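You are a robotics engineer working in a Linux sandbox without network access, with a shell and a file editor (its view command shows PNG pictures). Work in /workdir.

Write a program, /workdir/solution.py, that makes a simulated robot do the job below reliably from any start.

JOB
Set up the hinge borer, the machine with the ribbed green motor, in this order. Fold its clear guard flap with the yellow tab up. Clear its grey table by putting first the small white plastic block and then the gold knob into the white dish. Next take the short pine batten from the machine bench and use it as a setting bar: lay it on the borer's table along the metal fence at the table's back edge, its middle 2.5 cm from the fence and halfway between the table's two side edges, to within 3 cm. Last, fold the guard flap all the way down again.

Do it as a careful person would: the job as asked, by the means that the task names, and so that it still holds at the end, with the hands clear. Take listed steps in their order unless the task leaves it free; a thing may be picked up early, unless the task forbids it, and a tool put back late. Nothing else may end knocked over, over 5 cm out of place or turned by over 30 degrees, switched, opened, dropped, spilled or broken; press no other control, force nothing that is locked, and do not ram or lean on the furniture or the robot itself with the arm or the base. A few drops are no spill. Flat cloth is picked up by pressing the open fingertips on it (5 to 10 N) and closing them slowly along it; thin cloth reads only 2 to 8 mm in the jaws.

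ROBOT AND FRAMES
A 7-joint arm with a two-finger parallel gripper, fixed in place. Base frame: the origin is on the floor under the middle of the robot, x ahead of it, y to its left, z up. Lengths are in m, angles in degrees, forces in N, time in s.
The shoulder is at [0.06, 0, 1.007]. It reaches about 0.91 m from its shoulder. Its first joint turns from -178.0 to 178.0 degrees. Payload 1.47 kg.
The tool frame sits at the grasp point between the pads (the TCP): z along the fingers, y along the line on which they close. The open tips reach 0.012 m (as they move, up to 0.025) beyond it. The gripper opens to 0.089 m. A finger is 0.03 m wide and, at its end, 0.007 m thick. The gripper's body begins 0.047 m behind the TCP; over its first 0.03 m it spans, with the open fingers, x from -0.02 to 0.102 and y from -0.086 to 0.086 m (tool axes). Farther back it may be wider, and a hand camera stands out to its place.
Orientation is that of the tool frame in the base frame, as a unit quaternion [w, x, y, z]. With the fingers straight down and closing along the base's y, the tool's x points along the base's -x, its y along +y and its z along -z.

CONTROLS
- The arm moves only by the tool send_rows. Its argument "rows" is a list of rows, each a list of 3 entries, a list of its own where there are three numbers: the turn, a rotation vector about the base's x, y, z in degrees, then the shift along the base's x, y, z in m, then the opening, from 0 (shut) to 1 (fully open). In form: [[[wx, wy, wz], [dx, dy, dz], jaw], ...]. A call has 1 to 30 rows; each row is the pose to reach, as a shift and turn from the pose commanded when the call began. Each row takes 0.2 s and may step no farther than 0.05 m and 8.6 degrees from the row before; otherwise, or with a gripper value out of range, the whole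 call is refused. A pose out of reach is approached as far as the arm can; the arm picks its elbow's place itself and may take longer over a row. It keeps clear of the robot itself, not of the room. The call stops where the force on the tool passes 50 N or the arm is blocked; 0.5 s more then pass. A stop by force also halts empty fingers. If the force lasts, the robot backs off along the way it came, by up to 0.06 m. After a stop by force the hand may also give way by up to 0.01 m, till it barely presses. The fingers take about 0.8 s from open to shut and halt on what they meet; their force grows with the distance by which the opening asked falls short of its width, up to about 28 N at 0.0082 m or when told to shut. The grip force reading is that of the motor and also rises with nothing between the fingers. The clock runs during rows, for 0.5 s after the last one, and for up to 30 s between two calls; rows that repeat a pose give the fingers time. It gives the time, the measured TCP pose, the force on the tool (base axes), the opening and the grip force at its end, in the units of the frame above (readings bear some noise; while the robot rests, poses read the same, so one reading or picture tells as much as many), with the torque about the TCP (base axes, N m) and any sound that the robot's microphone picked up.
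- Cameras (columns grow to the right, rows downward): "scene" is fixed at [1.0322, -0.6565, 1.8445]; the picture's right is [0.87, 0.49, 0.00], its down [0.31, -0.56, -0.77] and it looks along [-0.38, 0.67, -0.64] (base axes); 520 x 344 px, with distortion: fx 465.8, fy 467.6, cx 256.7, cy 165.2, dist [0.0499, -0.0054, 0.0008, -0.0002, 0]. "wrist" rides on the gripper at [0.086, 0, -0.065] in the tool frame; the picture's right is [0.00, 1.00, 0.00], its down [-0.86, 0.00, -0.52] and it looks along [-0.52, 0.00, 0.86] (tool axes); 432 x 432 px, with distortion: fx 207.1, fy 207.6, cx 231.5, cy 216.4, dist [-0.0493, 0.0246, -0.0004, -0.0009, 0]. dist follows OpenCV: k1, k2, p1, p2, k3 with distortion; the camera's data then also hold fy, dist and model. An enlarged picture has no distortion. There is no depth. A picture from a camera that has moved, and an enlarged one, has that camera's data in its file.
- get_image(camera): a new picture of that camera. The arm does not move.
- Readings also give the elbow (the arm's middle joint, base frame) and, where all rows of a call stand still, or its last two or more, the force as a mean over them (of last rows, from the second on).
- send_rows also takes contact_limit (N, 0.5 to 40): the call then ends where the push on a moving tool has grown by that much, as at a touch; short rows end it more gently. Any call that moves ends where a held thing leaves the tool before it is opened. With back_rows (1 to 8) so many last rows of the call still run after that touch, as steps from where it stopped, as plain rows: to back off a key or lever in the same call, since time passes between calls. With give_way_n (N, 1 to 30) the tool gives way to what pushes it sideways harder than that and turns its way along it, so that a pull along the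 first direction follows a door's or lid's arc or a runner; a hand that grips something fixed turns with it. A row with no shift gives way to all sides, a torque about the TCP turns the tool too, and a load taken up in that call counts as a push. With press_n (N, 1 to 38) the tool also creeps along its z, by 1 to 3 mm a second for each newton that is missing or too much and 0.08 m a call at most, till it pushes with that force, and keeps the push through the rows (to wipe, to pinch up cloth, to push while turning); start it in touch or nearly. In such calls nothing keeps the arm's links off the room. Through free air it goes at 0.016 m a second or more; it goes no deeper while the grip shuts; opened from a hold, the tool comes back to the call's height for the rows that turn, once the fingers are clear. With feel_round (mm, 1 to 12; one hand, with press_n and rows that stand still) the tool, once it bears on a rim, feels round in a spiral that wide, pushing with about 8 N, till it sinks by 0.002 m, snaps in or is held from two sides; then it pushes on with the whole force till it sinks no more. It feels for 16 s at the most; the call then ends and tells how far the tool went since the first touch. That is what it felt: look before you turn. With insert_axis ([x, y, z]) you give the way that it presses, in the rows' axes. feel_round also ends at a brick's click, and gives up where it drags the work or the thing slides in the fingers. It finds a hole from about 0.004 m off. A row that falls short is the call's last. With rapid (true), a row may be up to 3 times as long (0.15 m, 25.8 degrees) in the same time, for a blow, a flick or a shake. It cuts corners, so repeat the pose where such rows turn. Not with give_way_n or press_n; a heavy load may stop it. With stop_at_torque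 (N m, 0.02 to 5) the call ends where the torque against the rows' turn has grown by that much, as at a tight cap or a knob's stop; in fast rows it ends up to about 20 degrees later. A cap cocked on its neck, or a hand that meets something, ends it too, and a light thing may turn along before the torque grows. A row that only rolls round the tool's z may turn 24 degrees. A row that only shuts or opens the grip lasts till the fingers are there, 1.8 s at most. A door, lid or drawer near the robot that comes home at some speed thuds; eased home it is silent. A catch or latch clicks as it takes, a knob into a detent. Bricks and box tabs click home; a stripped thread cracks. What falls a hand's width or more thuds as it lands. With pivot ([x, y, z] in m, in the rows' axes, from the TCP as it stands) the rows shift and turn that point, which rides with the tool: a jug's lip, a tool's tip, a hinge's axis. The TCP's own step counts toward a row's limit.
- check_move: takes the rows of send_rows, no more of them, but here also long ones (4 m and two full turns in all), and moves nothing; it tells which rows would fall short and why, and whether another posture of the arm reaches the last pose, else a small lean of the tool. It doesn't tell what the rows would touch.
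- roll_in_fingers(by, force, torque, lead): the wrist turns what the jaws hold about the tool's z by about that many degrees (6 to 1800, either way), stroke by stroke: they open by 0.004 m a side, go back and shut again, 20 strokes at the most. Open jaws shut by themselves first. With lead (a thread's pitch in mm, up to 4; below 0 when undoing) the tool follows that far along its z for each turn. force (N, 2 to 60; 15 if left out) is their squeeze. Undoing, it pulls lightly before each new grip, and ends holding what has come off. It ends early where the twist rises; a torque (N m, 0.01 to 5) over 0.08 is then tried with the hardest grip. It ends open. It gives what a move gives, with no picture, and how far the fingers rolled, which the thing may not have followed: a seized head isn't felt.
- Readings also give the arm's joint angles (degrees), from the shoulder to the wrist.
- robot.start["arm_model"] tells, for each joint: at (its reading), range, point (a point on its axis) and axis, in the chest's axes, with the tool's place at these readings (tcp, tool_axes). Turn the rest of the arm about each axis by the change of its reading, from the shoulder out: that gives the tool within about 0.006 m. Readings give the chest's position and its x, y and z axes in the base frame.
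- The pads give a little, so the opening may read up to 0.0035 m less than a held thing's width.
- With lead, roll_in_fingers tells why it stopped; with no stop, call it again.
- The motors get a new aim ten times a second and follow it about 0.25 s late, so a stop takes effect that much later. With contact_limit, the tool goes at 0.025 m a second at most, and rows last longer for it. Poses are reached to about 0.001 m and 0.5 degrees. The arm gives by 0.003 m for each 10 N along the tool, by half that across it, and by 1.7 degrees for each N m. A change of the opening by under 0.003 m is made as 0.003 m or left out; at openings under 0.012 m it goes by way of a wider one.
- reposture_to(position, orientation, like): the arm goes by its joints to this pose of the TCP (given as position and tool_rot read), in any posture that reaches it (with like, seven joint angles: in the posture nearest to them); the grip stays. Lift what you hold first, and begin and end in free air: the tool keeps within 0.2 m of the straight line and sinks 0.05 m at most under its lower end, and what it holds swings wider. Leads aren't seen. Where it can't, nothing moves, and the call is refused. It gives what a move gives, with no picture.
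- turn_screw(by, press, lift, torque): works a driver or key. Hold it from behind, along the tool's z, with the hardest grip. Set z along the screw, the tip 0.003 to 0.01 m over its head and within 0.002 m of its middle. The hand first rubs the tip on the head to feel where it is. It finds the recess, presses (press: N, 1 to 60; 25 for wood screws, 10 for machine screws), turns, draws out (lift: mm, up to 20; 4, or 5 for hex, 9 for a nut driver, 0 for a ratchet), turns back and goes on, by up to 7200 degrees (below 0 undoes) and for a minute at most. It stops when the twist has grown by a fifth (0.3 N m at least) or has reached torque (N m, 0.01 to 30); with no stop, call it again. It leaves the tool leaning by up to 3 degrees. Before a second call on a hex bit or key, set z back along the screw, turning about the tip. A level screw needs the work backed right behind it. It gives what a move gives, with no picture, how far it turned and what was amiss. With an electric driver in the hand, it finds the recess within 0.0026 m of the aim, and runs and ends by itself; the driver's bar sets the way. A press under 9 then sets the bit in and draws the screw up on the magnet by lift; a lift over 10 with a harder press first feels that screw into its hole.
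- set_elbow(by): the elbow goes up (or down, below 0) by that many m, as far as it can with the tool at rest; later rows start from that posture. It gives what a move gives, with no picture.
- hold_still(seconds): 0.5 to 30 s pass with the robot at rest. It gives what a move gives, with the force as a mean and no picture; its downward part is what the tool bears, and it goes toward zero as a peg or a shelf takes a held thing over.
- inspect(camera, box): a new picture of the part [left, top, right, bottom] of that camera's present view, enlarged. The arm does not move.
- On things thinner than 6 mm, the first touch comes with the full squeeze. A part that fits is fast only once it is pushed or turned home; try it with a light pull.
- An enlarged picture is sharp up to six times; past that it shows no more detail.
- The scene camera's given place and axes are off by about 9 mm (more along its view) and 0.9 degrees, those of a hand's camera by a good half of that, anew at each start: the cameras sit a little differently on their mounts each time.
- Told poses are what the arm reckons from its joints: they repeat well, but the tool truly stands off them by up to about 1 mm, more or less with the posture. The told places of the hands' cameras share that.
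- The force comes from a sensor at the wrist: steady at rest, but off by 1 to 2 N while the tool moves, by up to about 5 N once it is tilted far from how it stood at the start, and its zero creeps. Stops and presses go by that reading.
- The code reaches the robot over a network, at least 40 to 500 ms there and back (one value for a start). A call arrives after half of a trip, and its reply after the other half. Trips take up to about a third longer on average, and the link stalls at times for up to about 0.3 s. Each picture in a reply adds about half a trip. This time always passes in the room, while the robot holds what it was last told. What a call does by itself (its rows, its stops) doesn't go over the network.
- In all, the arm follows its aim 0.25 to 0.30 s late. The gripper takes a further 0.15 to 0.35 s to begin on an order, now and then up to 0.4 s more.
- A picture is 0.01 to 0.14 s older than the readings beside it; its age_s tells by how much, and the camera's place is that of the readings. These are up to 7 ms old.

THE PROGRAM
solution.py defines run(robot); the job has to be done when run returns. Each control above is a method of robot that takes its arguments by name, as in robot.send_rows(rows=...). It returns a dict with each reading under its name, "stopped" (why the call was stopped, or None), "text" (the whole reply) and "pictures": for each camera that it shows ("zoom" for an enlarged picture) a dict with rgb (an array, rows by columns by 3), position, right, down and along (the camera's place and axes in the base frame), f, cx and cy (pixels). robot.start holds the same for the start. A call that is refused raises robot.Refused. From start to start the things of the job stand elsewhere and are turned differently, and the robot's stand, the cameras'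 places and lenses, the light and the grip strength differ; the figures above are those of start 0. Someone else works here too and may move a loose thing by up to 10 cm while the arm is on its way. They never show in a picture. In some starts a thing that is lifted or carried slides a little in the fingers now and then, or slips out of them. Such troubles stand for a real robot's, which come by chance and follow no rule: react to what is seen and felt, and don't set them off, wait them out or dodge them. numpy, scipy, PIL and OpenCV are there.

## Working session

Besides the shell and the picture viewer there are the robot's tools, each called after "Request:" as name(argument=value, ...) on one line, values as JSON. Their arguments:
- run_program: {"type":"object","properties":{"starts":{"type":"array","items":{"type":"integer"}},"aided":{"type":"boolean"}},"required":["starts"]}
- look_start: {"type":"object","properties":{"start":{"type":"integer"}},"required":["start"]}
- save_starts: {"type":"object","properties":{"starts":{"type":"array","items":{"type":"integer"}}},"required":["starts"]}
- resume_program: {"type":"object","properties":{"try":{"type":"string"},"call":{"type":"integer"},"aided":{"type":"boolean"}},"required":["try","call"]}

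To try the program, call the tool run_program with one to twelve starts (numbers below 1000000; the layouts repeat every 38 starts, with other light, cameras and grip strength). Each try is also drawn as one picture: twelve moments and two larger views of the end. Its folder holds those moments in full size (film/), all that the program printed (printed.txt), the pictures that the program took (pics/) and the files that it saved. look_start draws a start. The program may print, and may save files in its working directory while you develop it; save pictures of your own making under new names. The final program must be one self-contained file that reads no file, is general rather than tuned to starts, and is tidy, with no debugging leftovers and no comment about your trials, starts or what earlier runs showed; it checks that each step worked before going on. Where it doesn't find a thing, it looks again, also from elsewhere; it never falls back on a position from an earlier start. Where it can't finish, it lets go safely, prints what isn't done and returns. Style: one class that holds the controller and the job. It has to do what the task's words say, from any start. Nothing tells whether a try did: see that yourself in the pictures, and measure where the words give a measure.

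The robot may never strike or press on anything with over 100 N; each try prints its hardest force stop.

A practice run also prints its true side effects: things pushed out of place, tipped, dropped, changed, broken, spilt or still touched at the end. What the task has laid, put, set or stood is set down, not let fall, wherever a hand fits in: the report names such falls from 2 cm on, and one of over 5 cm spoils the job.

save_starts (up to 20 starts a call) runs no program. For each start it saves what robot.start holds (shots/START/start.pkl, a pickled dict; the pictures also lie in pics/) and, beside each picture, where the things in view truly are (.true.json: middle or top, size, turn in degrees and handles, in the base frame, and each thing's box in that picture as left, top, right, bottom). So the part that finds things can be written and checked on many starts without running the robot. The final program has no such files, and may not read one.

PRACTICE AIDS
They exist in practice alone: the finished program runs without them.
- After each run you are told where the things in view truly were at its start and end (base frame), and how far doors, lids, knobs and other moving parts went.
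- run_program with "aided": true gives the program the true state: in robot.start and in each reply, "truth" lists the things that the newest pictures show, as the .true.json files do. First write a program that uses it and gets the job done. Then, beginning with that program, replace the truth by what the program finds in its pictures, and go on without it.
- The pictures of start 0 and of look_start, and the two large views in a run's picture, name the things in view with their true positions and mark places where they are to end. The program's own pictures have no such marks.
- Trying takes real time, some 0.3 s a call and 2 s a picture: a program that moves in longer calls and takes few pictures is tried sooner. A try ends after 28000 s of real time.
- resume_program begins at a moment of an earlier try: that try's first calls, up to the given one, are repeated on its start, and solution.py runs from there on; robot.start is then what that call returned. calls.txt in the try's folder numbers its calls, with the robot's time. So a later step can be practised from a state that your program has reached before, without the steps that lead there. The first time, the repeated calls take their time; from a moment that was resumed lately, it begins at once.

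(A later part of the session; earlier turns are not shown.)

View /workdir/dev/m0.png

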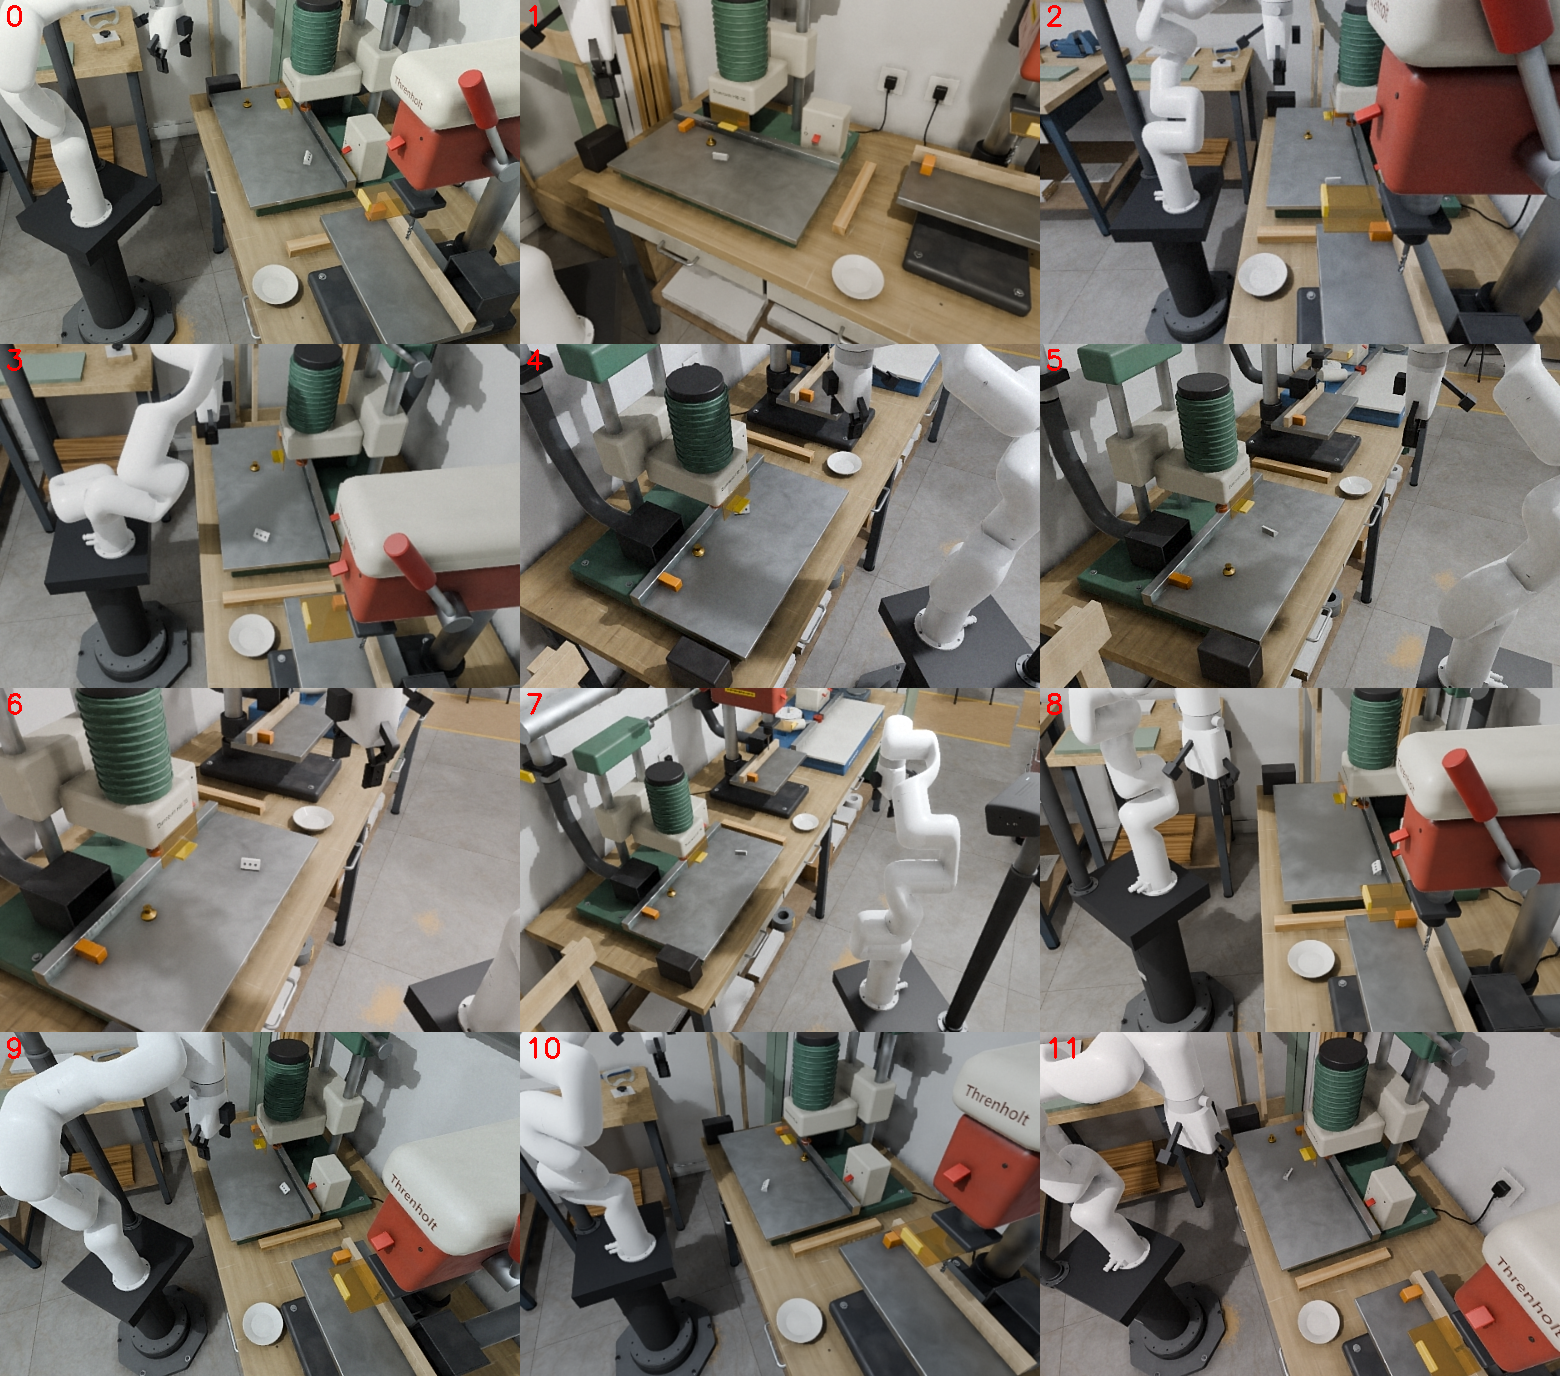

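```bash
cd /workdir; cat > dev/ov2.py <<'E'
import pickle,json,numpy as np,cv2
np.set_printoptions(precision=3,suppress=True,linewidth=200)
# machine frame: X into the machine (away from robot), Y left, origin table top centre
for i in range(38):
    s=pickle.load(open(f'shots/{i}/start.pkl','rb'))
    T={}
    for c in ('scene','wrist'):
        for t in json.load(open(f'shots/{i}/pics/000_{c}.true.json'))['things']: T.setdefault(t['name'],t)
    tb=T['hinge borer table']; a=np.radians(tb['yaw']+90); o=np.array(tb['top'][:2])
    R=np.array([[np.cos(a),-np.sin(a)],[np.sin(a),np.cos(a)]])
    L=lambda p:(np.array(p[:2])-o)@R
    out=f"{i:2d} yaw{tb['yaw']+90:4.0f} base{L([0,0])} tcp{L(s['position'])} z{s['position'][2]:.2f} cam{L(s['pictures']['scene']['position'])}"
    for n,k in (('corner block','blk'),('door knob','knb'),('trinket dish','dsh'),('pine batten','bat')):
        if n in T:
            out+=f" {k}{L(T[n]['centre'])}"
            if k in('blk','bat'): out+=f"{(T[n]['yaw']-tb['yaw']-90+90)%180-90:4.0f}"
    print(out)
    if i in(3,12):
        for n,t in T.items():
            print('      ',n,[(k,L(t[k]),t[k][2]) for k in('centre','pivot') if k in t],[(L(h),h[2]) for h in t.get('handles',[])])
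E
python3 dev/ov2.py
```

```text
 0 yaw  45 base[-0.668  0.049] tcp[-0.309 -0.035] z1.26 cam[-0.402 -1.145] blk[ 0.037 -0.149] -29 knb[-0.064  0.181] dsh[-0.177 -0.515] bat[ 0.033 -0.419]   0
 1 yaw  45 base[-0.567  0.15 ] tcp[-0.259  0.061] z1.27 cam[-0.661 -0.484] blk[-0.004  0.029]  16 knb[0.041 0.095] dsh[-0.171 -0.433] bat[ 0.083 -0.352]   0
 2 yaw   0 base[-0.567 -0.05 ] tcp[-0.139 -0.062] z1.21 cam[-0.1  -0.92] blk[ 0.007 -0.192] -86 knb[-0.057  0.055] dsh[-0.172 -0.469] bat[-0.051 -0.348]   0
 3 yaw   0 base[-0.567  0.   ] tcp[-0.179 -0.055] z1.21 cam[-0.203 -1.019] blk[-0.066 -0.199]  56 knb[-0.048  0.078] dsh[-0.125 -0.46 ] bat[-0.04  -0.352]   0
       hinge borer guard [('centre', array([0.01, 0.  ]), 1.071), ('pivot', array([0.012, 0.   ]), 1.105)] [(array([-0.002,  0.   ]), 1.051)]
       corner block [('centre', array([-0.066, -0.199]), 0.95)] []
       trinket dish [('centre', array([-0.125, -0.46 ]), 0.892)] []
       door knob [('centre', array([-0.048,  0.078]), 0.952)] []
       pine batten [('centre', array([-0.04 , -0.352]), 0.894)] []
       hinge borer table [] []
       hinge borer spindle [('centre', array([0.078, 0.   ]), 1.058), ('pivot', array([0.078, 0.   ]), 1.02)] []
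       hinge borer head [('centre', array([0.159, 0.   ]), 1.193)] []
       hinge borer switch [('centre', array([ 0.13 , -0.205]), 1.004), ('pivot', array([ 0.143, -0.205]), 1.01)] [(array([ 0.123, -0.205]), 1.0)]
       hinge borer feed lever [('centre', array([ 0.122, -0.163]), 1.509), ('pivot', array([ 0.263, -0.136]), 1.41)] [(array([-0.003, -0.166]), 1.596)]
 4 yaw -45 base[-0.567 -0.15 ] tcp[-0.187 -0.156] z1.26 cam[-0.471  0.695] blk[ 0.049 -0.071] -55 knb[0.073 0.101] dsh[-0.104 -0.439] bat[ 0.146 -0.425]   0
 5 yaw   0 base[-0.668  0.05 ] tcp[-0.38 -0.09] z1.30 cam[-0.494  0.857] blk[-0.039 -0.05 ]  77 knb[-0.013  0.132] dsh[-0.171 -0.429] bat[ 0.073 -0.448]   0
 6 yaw -45 base[-0.668 -0.15 ] tcp[-0.281 -0.089] z1.26 cam[-0.401  0.533] blk[-0.076 -0.122] -73 knb[0.04  0.092] dsh[-0.118 -0.418] bat[ 0.173 -0.41 ]   0
 7 yaw -45 base[-0.717  0.   ] tcp[-0.532 -0.261] z1.26 cam[-0.75   0.965] blk[-0.047 -0.183] -71 knb[0.069 0.104] dsh[-0.176 -0.511] bat[-0.002 -0.364]   0
 8 yaw -45 base[-0.618  0.   ] tcp[-0.322 -0.247] z1.25 cam[-0.212 -1.157] blk[ 0.08  -0.197]  -5 knb[0.086 0.137] dsh[-0.126 -0.447] bat[-0.06  -0.323]   0
 9 yaw  45 base[-0.567 -0.15 ] tcp[-0.178 -0.192] z1.25 cam[-0.269 -0.782] blk[ 0.059 -0.145]   9 dsh[-0.158 -0.541] bat[ 0.054 -0.309]   0
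10 yaw   0 base[-0.617  0.   ] tcp[-0.328  0.137] z1.29 cam[-0.356 -0.846] blk[-0.104 -0.082] -31 knb[0.082 0.014] dsh[-0.177 -0.521] bat[ 0.035 -0.324]   0
11 yaw -45 base[-0.668  0.   ] tcp[-0.29  -0.104] z1.24 cam[-0.263 -0.661] blk[-0.049  0.028] -45 knb[-0.049  0.21 ] dsh[-0.127 -0.441] bat[-0.001 -0.327]   0
12 yaw  45 base[-0.568 -0.35 ] tcp[-0.179 -0.399] z1.25 cam[-0.515  0.067] blk[-0.009 -0.176]   6 knb[ 0.006 -0.042] dsh[-0.183 -0.579] bat[ 0.088 -0.396]   0
       hinge borer guard [('centre', array([0.008, 0.   ]), 1.071), ('pivot', array([0.011, 0.   ]), 1.105)] [(array([-0.003, -0.   ]), 1.051)]
       corner block [('centre', array([-0.009, -0.176]), 0.95)] []
       trinket dish [('centre', array([-0.183, -0.579]), 0.892)] []
       door knob [('centre', array([ 0.006, -0.042]), 0.952)] []
       pine batten [('centre', array([ 0.088, -0.396]), 0.894)] []
       hinge borer table [] []
       pillar drill spindle [('centre', array([ 0.052, -0.63 ]), 1.217), ('pivot', array([ 0.052, -0.63 ]), 1.125)] []
       hinge borer switch [('centre', array([ 0.129, -0.205]), 1.004), ('pivot', array([ 0.143, -0.205]), 1.01)] [(array([ 0.122, -0.205]), 1.0)]
13 yaw -45 base[-0.668 -0.25 ] tcp[-0.301 -0.113] z1.27 cam[-0.349 -0.615] blk[-0.017 -0.141] -12 knb[-0.043  0.211] dsh[-0.155 -0.416] bat[-0.088 -0.302]   0
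14 yaw   0 base[-0.617 -0.3  ] tcp[-0.31  -0.058] z1.28 cam[-0.335 -0.768] blk[ 0.046 -0.105] -31 knb[0.084 0.012] dsh[-0.107 -0.447] bat[ 0.065 -0.346]   0
15 yaw   0 base[-0.567  0.   ] tcp[-0.247  0.02 ] z1.31 cam[-0.193  0.573] blk[ 0.04  -0.169] -26 knb[-0.013  0.158] dsh[-0.184 -0.551] bat[ 0.079 -0.409]   0
16 yaw   0 base[-0.618  0.05 ] tcp[-0.242 -0.06 ] z1.24 cam[-0.417 -0.865] blk[-0.036 -0.135]  63 knb[-0.039  0.205] dsh[-0.183 -0.55 ] bat[-0.131 -0.346]   0
17 yaw -45 base[-0.617  0.05 ] tcp[-0.448 -0.222] z1.26 cam[-0.658  0.829] blk[-0.079 -0.133]  35 knb[-0.087  0.203] dsh[-0.18  -0.387] bat[ 0.054 -0.448]   0
18 yaw -45 base[-0.618  0.   ] tcp[-0.242 -0.063] z1.25 cam[-0.284 -0.823] blk[-0.054 -0.029] -57 knb[-0.108  0.121] dsh[-0.103 -0.456] bat[-0.047 -0.317]   0
19 yaw -45 base[-0.617  0.05 ] tcp[-0.345  0.218] z1.31 cam[-0.277 -0.753] blk[-0.05  -0.021]  44 knb[0.078 0.011] dsh[-0.146 -0.339] bat[ 0.118 -0.343]   0
20 yaw -45 base[-0.618  0.   ] tcp[-0.233 -0.071] z1.21 cam[-0.529 -0.701] blk[-0.05 -0.06] -23 knb[0.049 0.117] dsh[-0.166 -0.477] bat[-0.037 -0.337]   0
21 yaw  45 base[-0.617  0.05 ] tcp[-0.313 -0.048] z1.30 cam[-0.626 -0.975] blk[-0.062 -0.151] -23 knb[0.006 0.021] dsh[-0.18  -0.528] bat[-0.088 -0.332]   0
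22 yaw   0 base[-0.618  0.   ] tcp[-0.347 -0.173] z1.29 cam[-0.22   0.416] blk[-0.031 -0.047]  62 knb[0.063 0.033] dsh[-0.179 -0.489] bat[ 0.106 -0.365]   0
23 yaw -45 base[-0.668 -0.15 ] tcp[-0.31  0.01] z1.21 cam[-0.471 -0.753] blk[ 0.018 -0.063]  27 knb[0.081 0.025] dsh[-0.163 -0.505] bat[ 0.029 -0.35 ]   0
24 yaw   0 base[-0.518  0.   ] tcp[-0.133 -0.068] z1.24 cam[-0.397 -0.722] blk[-0.003 -0.016] -83 knb[0.061 0.101] dsh[-0.177 -0.387] bat[ 0.12  -0.377]   0
25 yaw   0 base[-0.568  0.05 ] tcp[-0.347 -0.183] z1.31 cam[-0.482  0.646] blk[-0.018 -0.153]  -2 knb[0.067 0.142] dsh[-0.181 -0.471] bat[ 0.001 -0.352]   0
26 yaw   0 base[-0.568  0.   ] tcp[-0.279 -0.138] z1.31 cam[-0.005  0.575] blk[ 0.008 -0.209]  -8 knb[-0.017  0.068] dsh[-0.154 -0.513] bat[ 0.012 -0.366]   0
27 yaw   0 base[-0.668  0.05 ] tcp[-0.29   0.041] z1.21 cam[-0.977 -0.726] blk[-0.079 -0.209]  18 knb[-0.053  0.114] dsh[-0.185 -0.49 ] bat[ 0.065 -0.395]   0
28 yaw -45 base[-0.617 -0.05 ] tcp[-0.233 -0.223] z1.21 cam[-0.185 -0.859] blk[-0.093 -0.129]  33 knb[-0.081  0.14 ] dsh[-0.163 -0.462] bat[-0.013 -0.338]   0
29 yaw   0 base[-0.568  0.05 ] tcp[-0.178  0.013] z1.24 cam[-0.669 -0.571] blk[ 0.014 -0.156]  50 knb[0.058 0.155] dsh[-0.163 -0.589] bat[ 0.098 -0.43 ]   0
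30 yaw   0 base[-0.618  0.05 ] tcp[-0.408 -0.32 ] z1.21 cam[-0.025 -1.037] blk[-0.094 -0.198]  72 knb[0.068 0.023] dsh[-0.162 -0.505] bat[-0.129 -0.391]   0
31 yaw   0 base[-0.617  0.   ] tcp[-0.303 -0.062] z1.28 cam[-0.164 -0.827] blk[-0.03  -0.068] -36 knb[0.049 0.069] dsh[-0.159 -0.512] bat[ 0.085 -0.32 ]   0
32 yaw   0 base[-0.568  0.05 ] tcp[-0.267  0.161] z1.24 cam[-0.485 -0.671] blk[ 0.024 -0.192]  84 knb[-0.071  0.125] dsh[-0.17  -0.623] bat[-0.031 -0.359]   0
33 yaw  45 base[-0.568  0.05 ] tcp[-0.31 -0.14] z1.31 cam[-0.413  0.74 ] blk[-0.112 -0.102]  45 knb[-0.021  0.076] dsh[-0.165 -0.581] bat[ 0.069 -0.442]   0
34 yaw  45 base[-0.518 -0.4  ] tcp[-0.183 -0.198] z1.21 cam[-0.341  0.814] blk[-0.091 -0.132] -71 knb[-0.057  0.012] dsh[-0.177 -0.52 ] bat[ 0.146 -0.374]   0
35 yaw   0 base[-0.617 -0.1  ] tcp[-0.236 -0.296] z1.21 cam[-0.345 -0.83 ] blk[-0.06  -0.188] -78 knb[0.003 0.142] dsh[-0.153 -0.511] bat[-0.027 -0.304]   0
36 yaw   0 base[-0.567 -0.25 ] tcp[-0.249 -0.29 ] z1.29 cam[-0.304  0.517] blk[-0.1   -0.114] -76 knb[0.005 0.186] dsh[-0.153 -0.586] bat[ 0.06  -0.428]   0
37 yaw   0 base[-0.567  0.   ] tcp[-0.27  0.12] z1.26 cam[-0.319 -0.734] blk[-0.018 -0.183] -80 knb[-0.079  0.14 ] dsh[-0.158 -0.583] bat[ 0.1   -0.408]   0
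```

Request:
look_start(start=1)

```text
time: 0.0
position: [0.2806, 0.155, 1.2734]
tool_rot: [0.001, -0.001, 1.0, 0.0]
contact_force: [0.0, 0.0, 0.0]
moment: [0.0, 0.0, 0.0]
opening: 0.0888
grasp_force: 0.0
joint angles: [56.1, -25.9, -11.7, 87.7, -5.8, 117.6, -137.2]
elbow: [0.023, -0.0738, 1.293]
chest position: [-0.0, -0.0, 1.0071]
chest axes: [[1.0, 0.0, 0.0], [0.0, 1.0, 0.0], [0.0, 0.0, 1.0]]
pictures: runs/003_start1/pics/000_scene.png, runs/003_start1/pics/000_wrist.png
```

View /workdir/dev/m12.png

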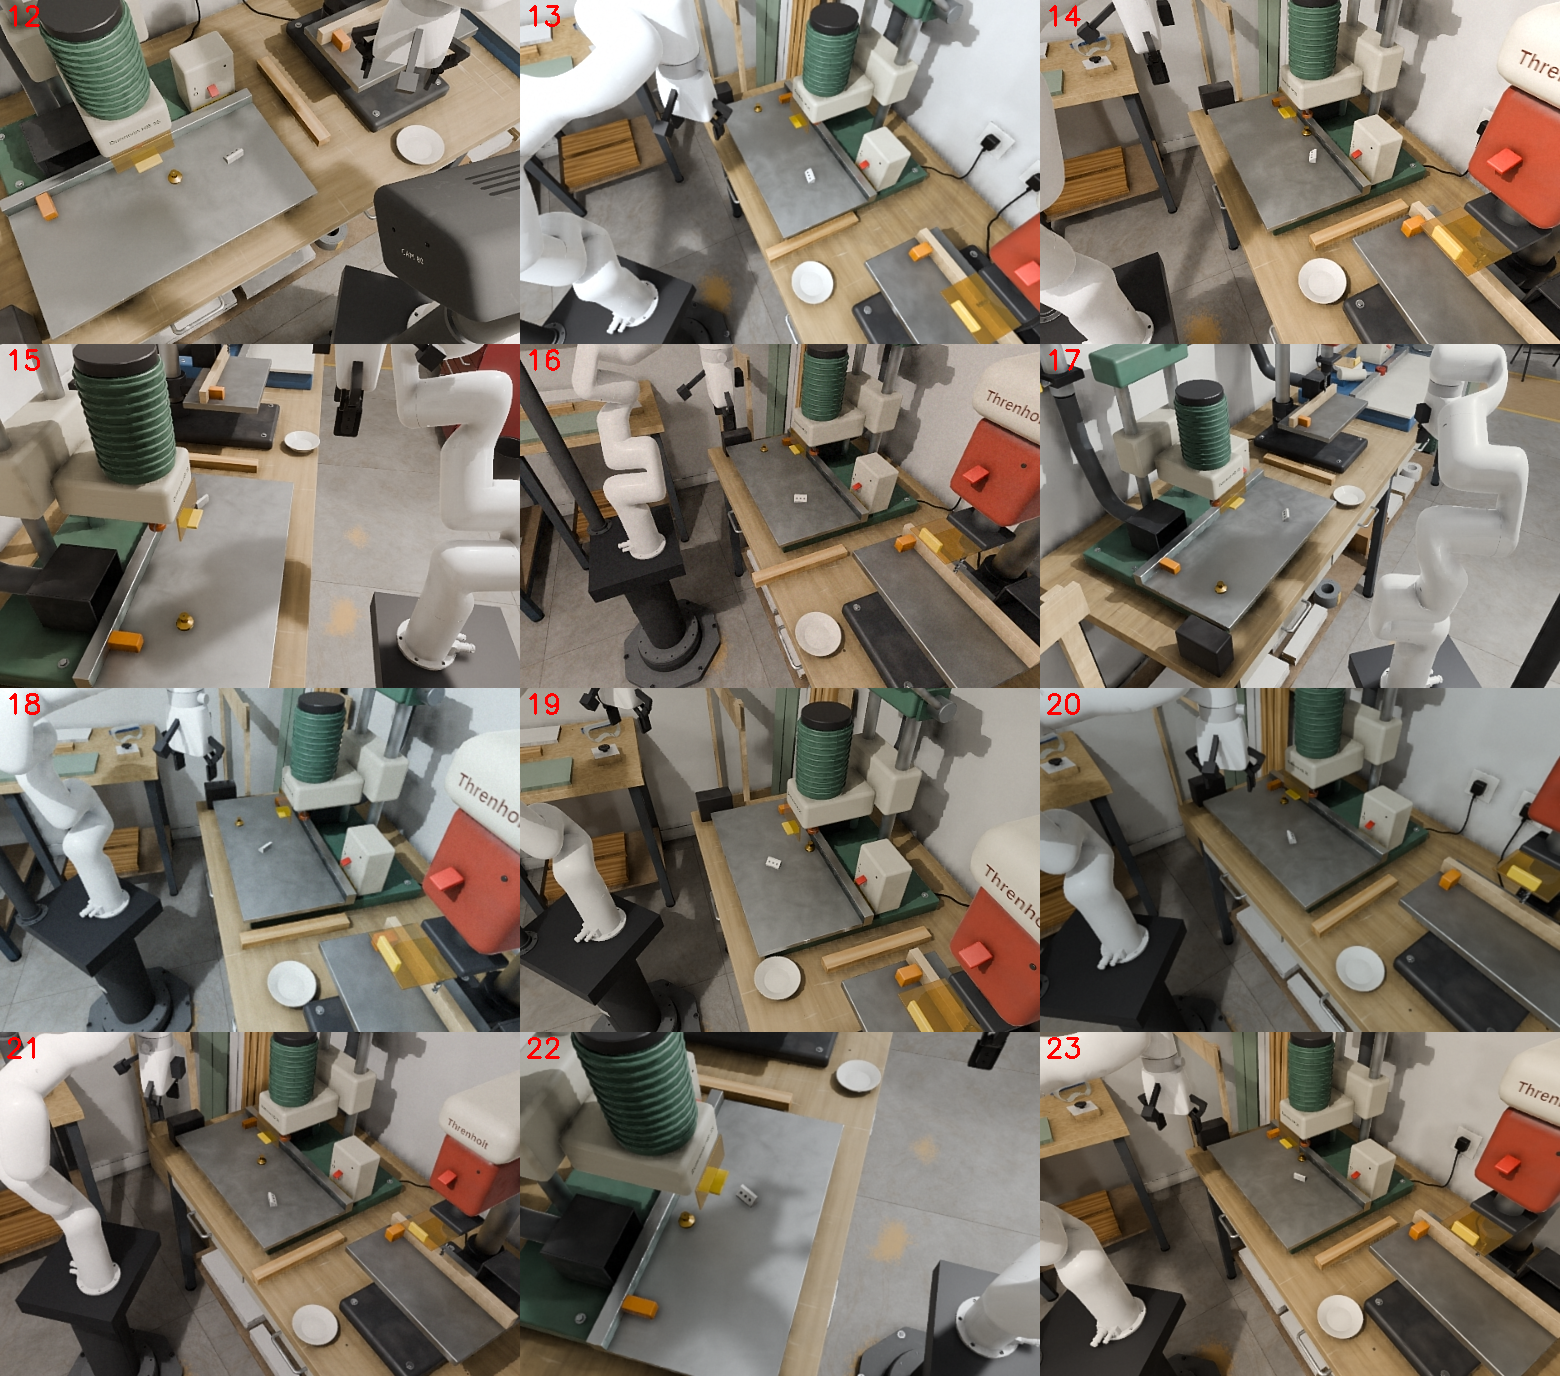

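```bash
cd /workdir; python3 -c "
import cv2,pickle,numpy as np
a=[]
for i in (1,6):
    s=pickle.load(open(f'shots/{i}/start.pkl','rb'))
    im=s['pictures']['scene']['rgb'][:,:,::-1]
    a.append(cv2.resize(im[:300,:400] if i==1 else im[44:344,:400],None,fx=2.4,fy=2.4,interpolation=cv2.INTER_CUBIC))
cv2.imwrite('dev/t.png',np.hstack(a))
"
```

```text
(no output)
```

View /workdir/dev/t.png

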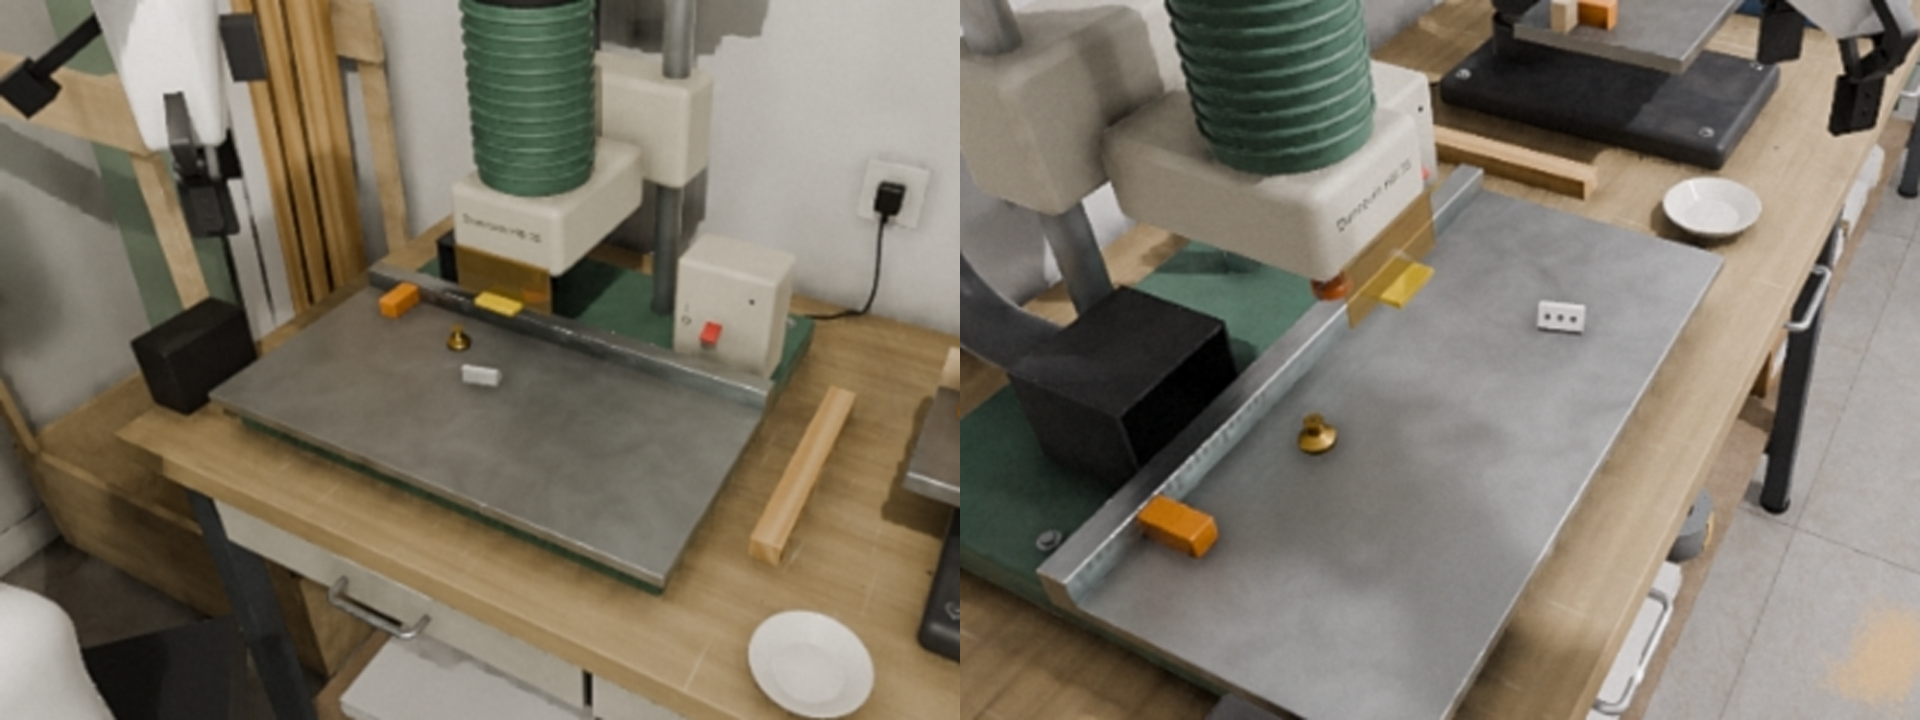

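```bash
cd /workdir; cat > dev/base.py <<'E'
import numpy as np, pickle, cv2
from scipy.spatial.transform import Rotation as Rot
np.set_printoptions(precision=4,suppress=True,linewidth=200)
def Rz(a): return Rot.from_euler('z',a,degrees=True).as_matrix()
def Ry(a): return Rot.from_euler('y',a,degrees=True).as_matrix()
def Rx(a): return Rot.from_euler('x',a,degrees=True).as_matrix()
def quat2R(q): return Rot.from_quat([q[1],q[2],q[3],q[0]]).as_matrix()
def R2quat(R):
    q=Rot.from_matrix(R).as_quat(); return [float(q[3]),float(q[0]),float(q[1]),float(q[2])]
def tool(yaw=0,pitch=0,roll=0):
    "camera on far side; pitch>0 points fingers forward"
    return Rz(yaw)@Ry(-pitch)@np.diag([1.,-1,-1])@Rz(roll)
class X:
    def __init__(s,robot):
        s.r=robot; s.last=robot.start; s.jaw=1.; s.log=[]
        tr=robot.start.get('truth')
        tr=tr['things'] if isinstance(tr,dict) else tr
        tb=[t for t in tr if t['name']=='hinge borer table'][0]
        s.Rm=Rz(tb['yaw']+90); s.o=np.array([tb['top'][0],tb['top'][1],0.])
    def pose(s): return (np.array(s.last['position'])-s.o)@s.Rm, s.Rm.T@quat2R(s.last['tool_rot'])
    def rows(s,way,jaw):
        p0=np.array(s.last['position']);R0=quat2R(s.last['tool_rot']);rows=[];pa,Ra=p0,R0
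        for p,R in way:
            p=s.o+s.Rm@np.array(p,float);R=s.Rm@R
            w=Rot.from_matrix(R@Ra.T).as_rotvec()
            n=max(1,int(np.ceil(max(np.linalg.norm(p-pa)/s.step,np.degrees(np.linalg.norm(w))/7))))
            for k in range(1,n+1):
                Rk=Rot.from_rotvec(w*k/n).as_matrix()@Ra
                rows.append([Rot.from_matrix(Rk@R0.T).as_rotvec(degrees=True).tolist(),(pa+(p-pa)*k/n-p0).tolist(),jaw])
            pa,Ra=p,R
        return rows
    step=0.04
    def go(s,p,R=None,jaw=None,step=0.04,**kw):
        if R is None: R=s.pose()[1]
        return s.path([(p,R)],jaw,step,**kw)
    def path(s,way,jaw=None,step=0.04,**kw):
        if jaw is not None: s.jaw=jaw
        s.step=step
        rows=s.rows(way,s.jaw)
        s.last=s.r.send_rows(rows=rows[:30],**kw)
        if len(rows)>30 and not s.last['stopped']: return s.path(way[-1:],jaw,step,**kw)
        s.say('go'); return s.last
    def say(s,tag):
        p,R=s.pose();L=s.last
        print(tag,'t',L['time'],p,'z',R[:,2].round(2),'F',np.array(L['contact_force'])@s.Rm,'op',L['opening'],L['grasp_force'],'q',L['joint angles'],L['stopped'],list(L.get('pictures',{})))
    def rep(s,p,R,like=None):
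        kw={} if like is None else dict(like=list(like))
        s.last=s.r.reposture_to(position=(s.o+s.Rm@np.array(p,float)).tolist(),orientation=R2quat(s.Rm@R),**kw); s.say('rep')
    def pic(s,cam,box=None,tag=''):
        r=s.r.get_image(camera=cam) if box is None else s.r.inspect(camera=cam,box=[int(b) for b in box])
        P=r['pictures']['zoom' if box is not None else cam]
        P=dict(P,tag=tag,tcp=s.pose(),q=s.last['joint angles'],opening=s.last['opening'],o=s.o,Rm=s.Rm,cam=cam,truth=r.get('truth'))
        s.log.append(P); return P
    def box(s,p,half):
        c=s.r.start['pictures']['scene'];d=s.o+s.Rm@np.array(p)-c['position'];z=d@c['along']
        u=c['cx']+c['f']*(d@c['right'])/z;v=c['cy']+c['f']*(d@c['down'])/z;h=half*c['f']/z
        return [max(0,u-h),max(0,v-h),min(520,u+h),min(344,v+h)]
    def save(s): pickle.dump(s.log,open('log.pkl','wb'))
E
cat > dev/e1.py <<'E'
def run(robot):
    x=X(robot)
    print(robot.start['truth'])
    x.pic('scene',x.box([0.05,0,1.05],0.13),'head')
    x.go([-0.28,0,1.22],tool(0,0,180))
    print(x.last['text'])
    x.pic('wrist')
    x.go([-0.28,0,1.15],tool(0,25,180))
    x.pic('wrist')
    x.go([-0.28,0,1.22],tool(0,0,180))
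    x.rep([-0.28,0,1.2],tool(0,0,0))
    x.go([-0.22,0,1.15],tool(0,50,0))
    x.pic('wrist')
    x.go([-0.12,0,1.08],tool(0,70,0))
    x.pic('wrist'); x.pic('scene')
    x.go([-0.10,0,1.02],tool(0,70,0))
    x.pic('wrist'); x.pic('scene')
    x.pic('scene',x.box([-0.2,0,1.08],0.2),'hand')
    x.save()
E
cat dev/base.py dev/e1.py > solution.py
```

```text
(no output)
```

Request:
run_program(starts=[26], aided=true)

```text
start 26: the program ran to its end; ended at 18 s after 16 calls; force stops 0; side effects: none; picture: runs/004_start26/film.png
truly, at the start (base frame, m): hinge borer guard middle [0.577, 0.0, 1.071], turned to -0.0 degrees (shut 0.0, open 100.0); corner block middle [0.576, -0.209, 0.95], turned 172.0 degrees; trinket dish middle [0.414, -0.513, 0.892], turned 49.0 degrees; door knob middle [0.551, 0.068, 0.952], turned 103.0 degrees; pine batten middle [0.58, -0.366, 0.894], turned 180.0 degrees; hinge borer table top [0.568, 0.0, 0.94], turned -90.0 degrees
truly, at the end (base frame, m): hinge borer guard middle [0.577, 0.0, 1.071], turned to -0.0 degrees (shut 0.0, open 100.0); corner block middle [0.576, -0.209, 0.95], turned 172.0 degrees; trinket dish middle [0.414, -0.513, 0.892], turned 49.0 degrees; door knob middle [0.551, 0.068, 0.952], turned 103.0 degrees; pine batten middle [0.58, -0.366, 0.894], turned 180.0 degrees; hinge borer table top [0.568, 0.0, 0.94], turned -90.0 degrees; hinge borer spindle middle [0.645, 0.0, 1.058], turned to 0.0 degrees (shut 0.0, open 360.0); hinge borer head middle [0.726, 0.0, 1.193], slid to -0.0 (shut 0.0, open 0.075); hinge borer switch middle [0.696, -0.205, 1.004], turned to -0.0 degrees (shut 0.0, open 50.0)
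truly, parts that move: hinge borer guard turns from 0 (shut) to 100 (open) degrees: -0 at the start, -0 to -0 on the way, -0 at the end; hinge borer spindle turns from 0 (shut) to 360 (open) degrees: 0 at the start, 0 to 0 on the way, 0 at the end; hinge borer head slides from 0 (shut) to 75 (open) mm: -0 at the start, -0 to -0 on the way, -0 at the end; spare bits drawer slides from 0 (shut) to 338 (open) mm: 0 at the start, 0 to 0 on the way, 0 at the end; hinge borer switch turns from 0 (shut) to 50 (open) degrees: -0 at the start, -0 to -0 on the way, -0 at the end
[{'name': 'hinge borer guard', 'centre': [0.577, 0.0, 1.071], 'handles': [[0.565, 0.0, 1.051]], 'moves': 'turns', 'axis': [0.0, 1.0, 0.0], 'pivot': [0.579, 0.0, 1.105], 'now': -0.0, 'shut_open': [0.0, 100.0]}, {'name': 'corner block', 'centre': [0.576, -0.209, 0.95], 'size': [0.02, 0.042, 0.02], 'yaw': 172.0, 'tilt': 0, 'foot_top_z': [0.94, 0.96]}, {'name': 'trinket dish', 'centre': [0.414, -0.513, 0.892], 'size': [0.11, 0.11, 0.024], 'yaw': 49.0, 'tilt': 0, 'foot_top_z': [0.88, 0.904]}, {'name': 'door knob', 'centre': [0.551, 0.068, 0.952], 'size': [0.026, 0.026, 0.025], 'yaw': 103.0, 'tilt': 0, 'foot_top_z': [0.94, 0.965]}, {'name': 'pine batten', 'centre': [0.58, -0.366, 0.894], 'size': [0.29, 0.034, 0.028], 'yaw': 180.0, 'tilt': 0, 'foot_top_z': [0.88, 0.908]}, {'name': 'hinge borer table', 'top': [0.568, 0.0, 0.94], 'size': [0.41, 0.208], 'yaw': -90.0}]
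go t 2.9 [-0.2806  0.0001  1.2188] z [ 0. -0. -1.] F [-0.2  0.3  0.2] op 0.0889 0.0 q [-78.4, -54.0, 27.0, 104.0, 26.1, 123.8, 133.4] None []
time: 2.9
position: [0.2874, 0.0001, 1.2188]
tool_rot: [0.0, -0.001, 1.0, -0.001]
contact_force: [-0.2, 0.3, 0.2]
moment: [-0.04, -0.03, 0.0]
opening: 0.0889
grasp_force: 0.0
joint angles: [-78.4, -54.0, 27.0, 104.0, 26.1, 123.8, 133.4]
elbow: [0.0409, 0.2101, 1.217]
joints allow a turn about the tool's z of: [90.0, 0.0]
chest position: [0.0, 0.0001, 1.0068]
chest axes: [[1.0, 0.0, 0.0], [0.0, 1.0, 0.0], [0.0, 0.0, 1.0]]
go t 4.7 [-0.2793 -0.0006  1.1514] z [ 0.43  0.01 -0.9 ] F [0.3 0.2 0.3] op 0.0889 0.1 q [-78.3, -79.6, 15.6, 135.3, 42.8, 109.9, 125.7] None []
go t 6.5 [-0.2808  0.0003  1.2205] z [ 0. -0. -1.] F [-0.1  0.6  0.1] op 0.0889 0.1 q [-82.1, -55.4, 27.1, 103.3, 27.2, 125.3, 130.9] None []
rep t 11.0 [-0.28   -0.0003  1.2004] z [-0. -0. -1.] F [0.  0.2 0. ] op 0.0889 0.0 q [-86.4, -60.0, 27.7, 107.7, 29.4, 125.4, -53.7] None []
go t 13.4 [-0.2202  0.0003  1.1494] z [ 0.77  0.   -0.64] F [0.5 0.3 0.3] op 0.0889 0.1 q [-82.6, -95.5, 16.0, 152.0, 67.4, 99.3, -55.2] None []
go t 15.3 [-0.1348  0.0002  1.09  ] z [ 0.92  0.   -0.39] F [0.5 0.3 0.4] op 0.0889 0.1 q [-70.5, -106.9, 45.7, 168.2, 105.1, 76.5, -54.8] None []
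go t 16.8 [-0.1347  0.0003  1.09  ] z [ 0.92  0.   -0.39] F [0.5 0.4 0.4] op 0.0889 0.0 q [-70.4, -107.0, 45.8, 168.2, 105.2, 76.4, -54.7] None []
```

```bash
cd /workdir; ls runs/004_start26 runs/004_start26/pics; cat runs/004_start26/calls.txt | cut -c1-200; cat > dev/sheet.py <<'E'
import sys,cv2,numpy as np
def sheet(ims,cols,h=500,out='dev/t.png'):
    ims=[cv2.resize(i,(int(i.shape[1]*h/i.shape[0]),h),interpolation=cv2.INTER_CUBIC if i.shape[0]<h else cv2.INTER_AREA) for i in ims]
    rows=[np.hstack(ims[k:k+cols]) for k in range(0,len(ims),cols)]
    W=max(r.shape[1] for r in rows)
    cv2.imwrite(out,np.vstack([np.pad(r,((0,0),(0,W-r.shape[1]),(0,0))) for r in rows]))
if __name__=='__main__':
    sheet([cv2.imread(f) for f in sys.argv[3:]],int(sys.argv[1]),int(sys.argv[2]))
E
python3 -c "
import pickle,sys
sys.path.insert(0,'dev')
from sheet import *
L=pickle.load(open('runs/004_start26/log.pkl','rb'))
print([(p['rgb'].shape,p['f']) for p in L])
sheet([L[i]['rgb'][:,:,::-1] for i in (0,1,2,3,4,8)],3,560)
"
```

```text
runs/004_start26:
calls.txt
film
film.png
log.pkl
pics
printed.txt
solution.py

runs/004_start26/pics:
000_scene.json
000_scene.png
000_wrist.json
000_wrist.png
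001_zoom.json
001_zoom.png
003_wrist.json
003_wrist.png
005_wrist.json
005_wrist.png
011_wrist.json
011_wrist.png
013_wrist.json
013_wrist.png
014_scene.json
014_scene.png
016_wrist.json
016_wrist.png
017_scene.json
017_scene.png
018_zoom.json
018_zoom.png
1 0.1 s inspect
2 2.9 s send_rows
3 3.0 s get_image
4 4.7 s send_rows
5 4.9 s get_image
6 6.5 s send_rows
7 11.0 s reposture_to
8 13.4 s send_rows
9 13.7 s get_image
10 15.3 s send_rows
11 15.5 s get_image
12 15.8 s get_image
13 16.8 s send_rows
14 17.1 s get_image
15 17.4 s get_image
16 17.6 s inspect
[((347, 520, 3), 980.6), ((432, 432, 3), 207.1), ((432, 432, 3), 207.1), ((432, 432, 3), 207.1), ((432, 432, 3), 207.1), ((344, 520, 3), 373.6), ((432, 432, 3), 207.1), ((344, 520, 3), 373.6), ((347, 520, 3), 662.7)]
```

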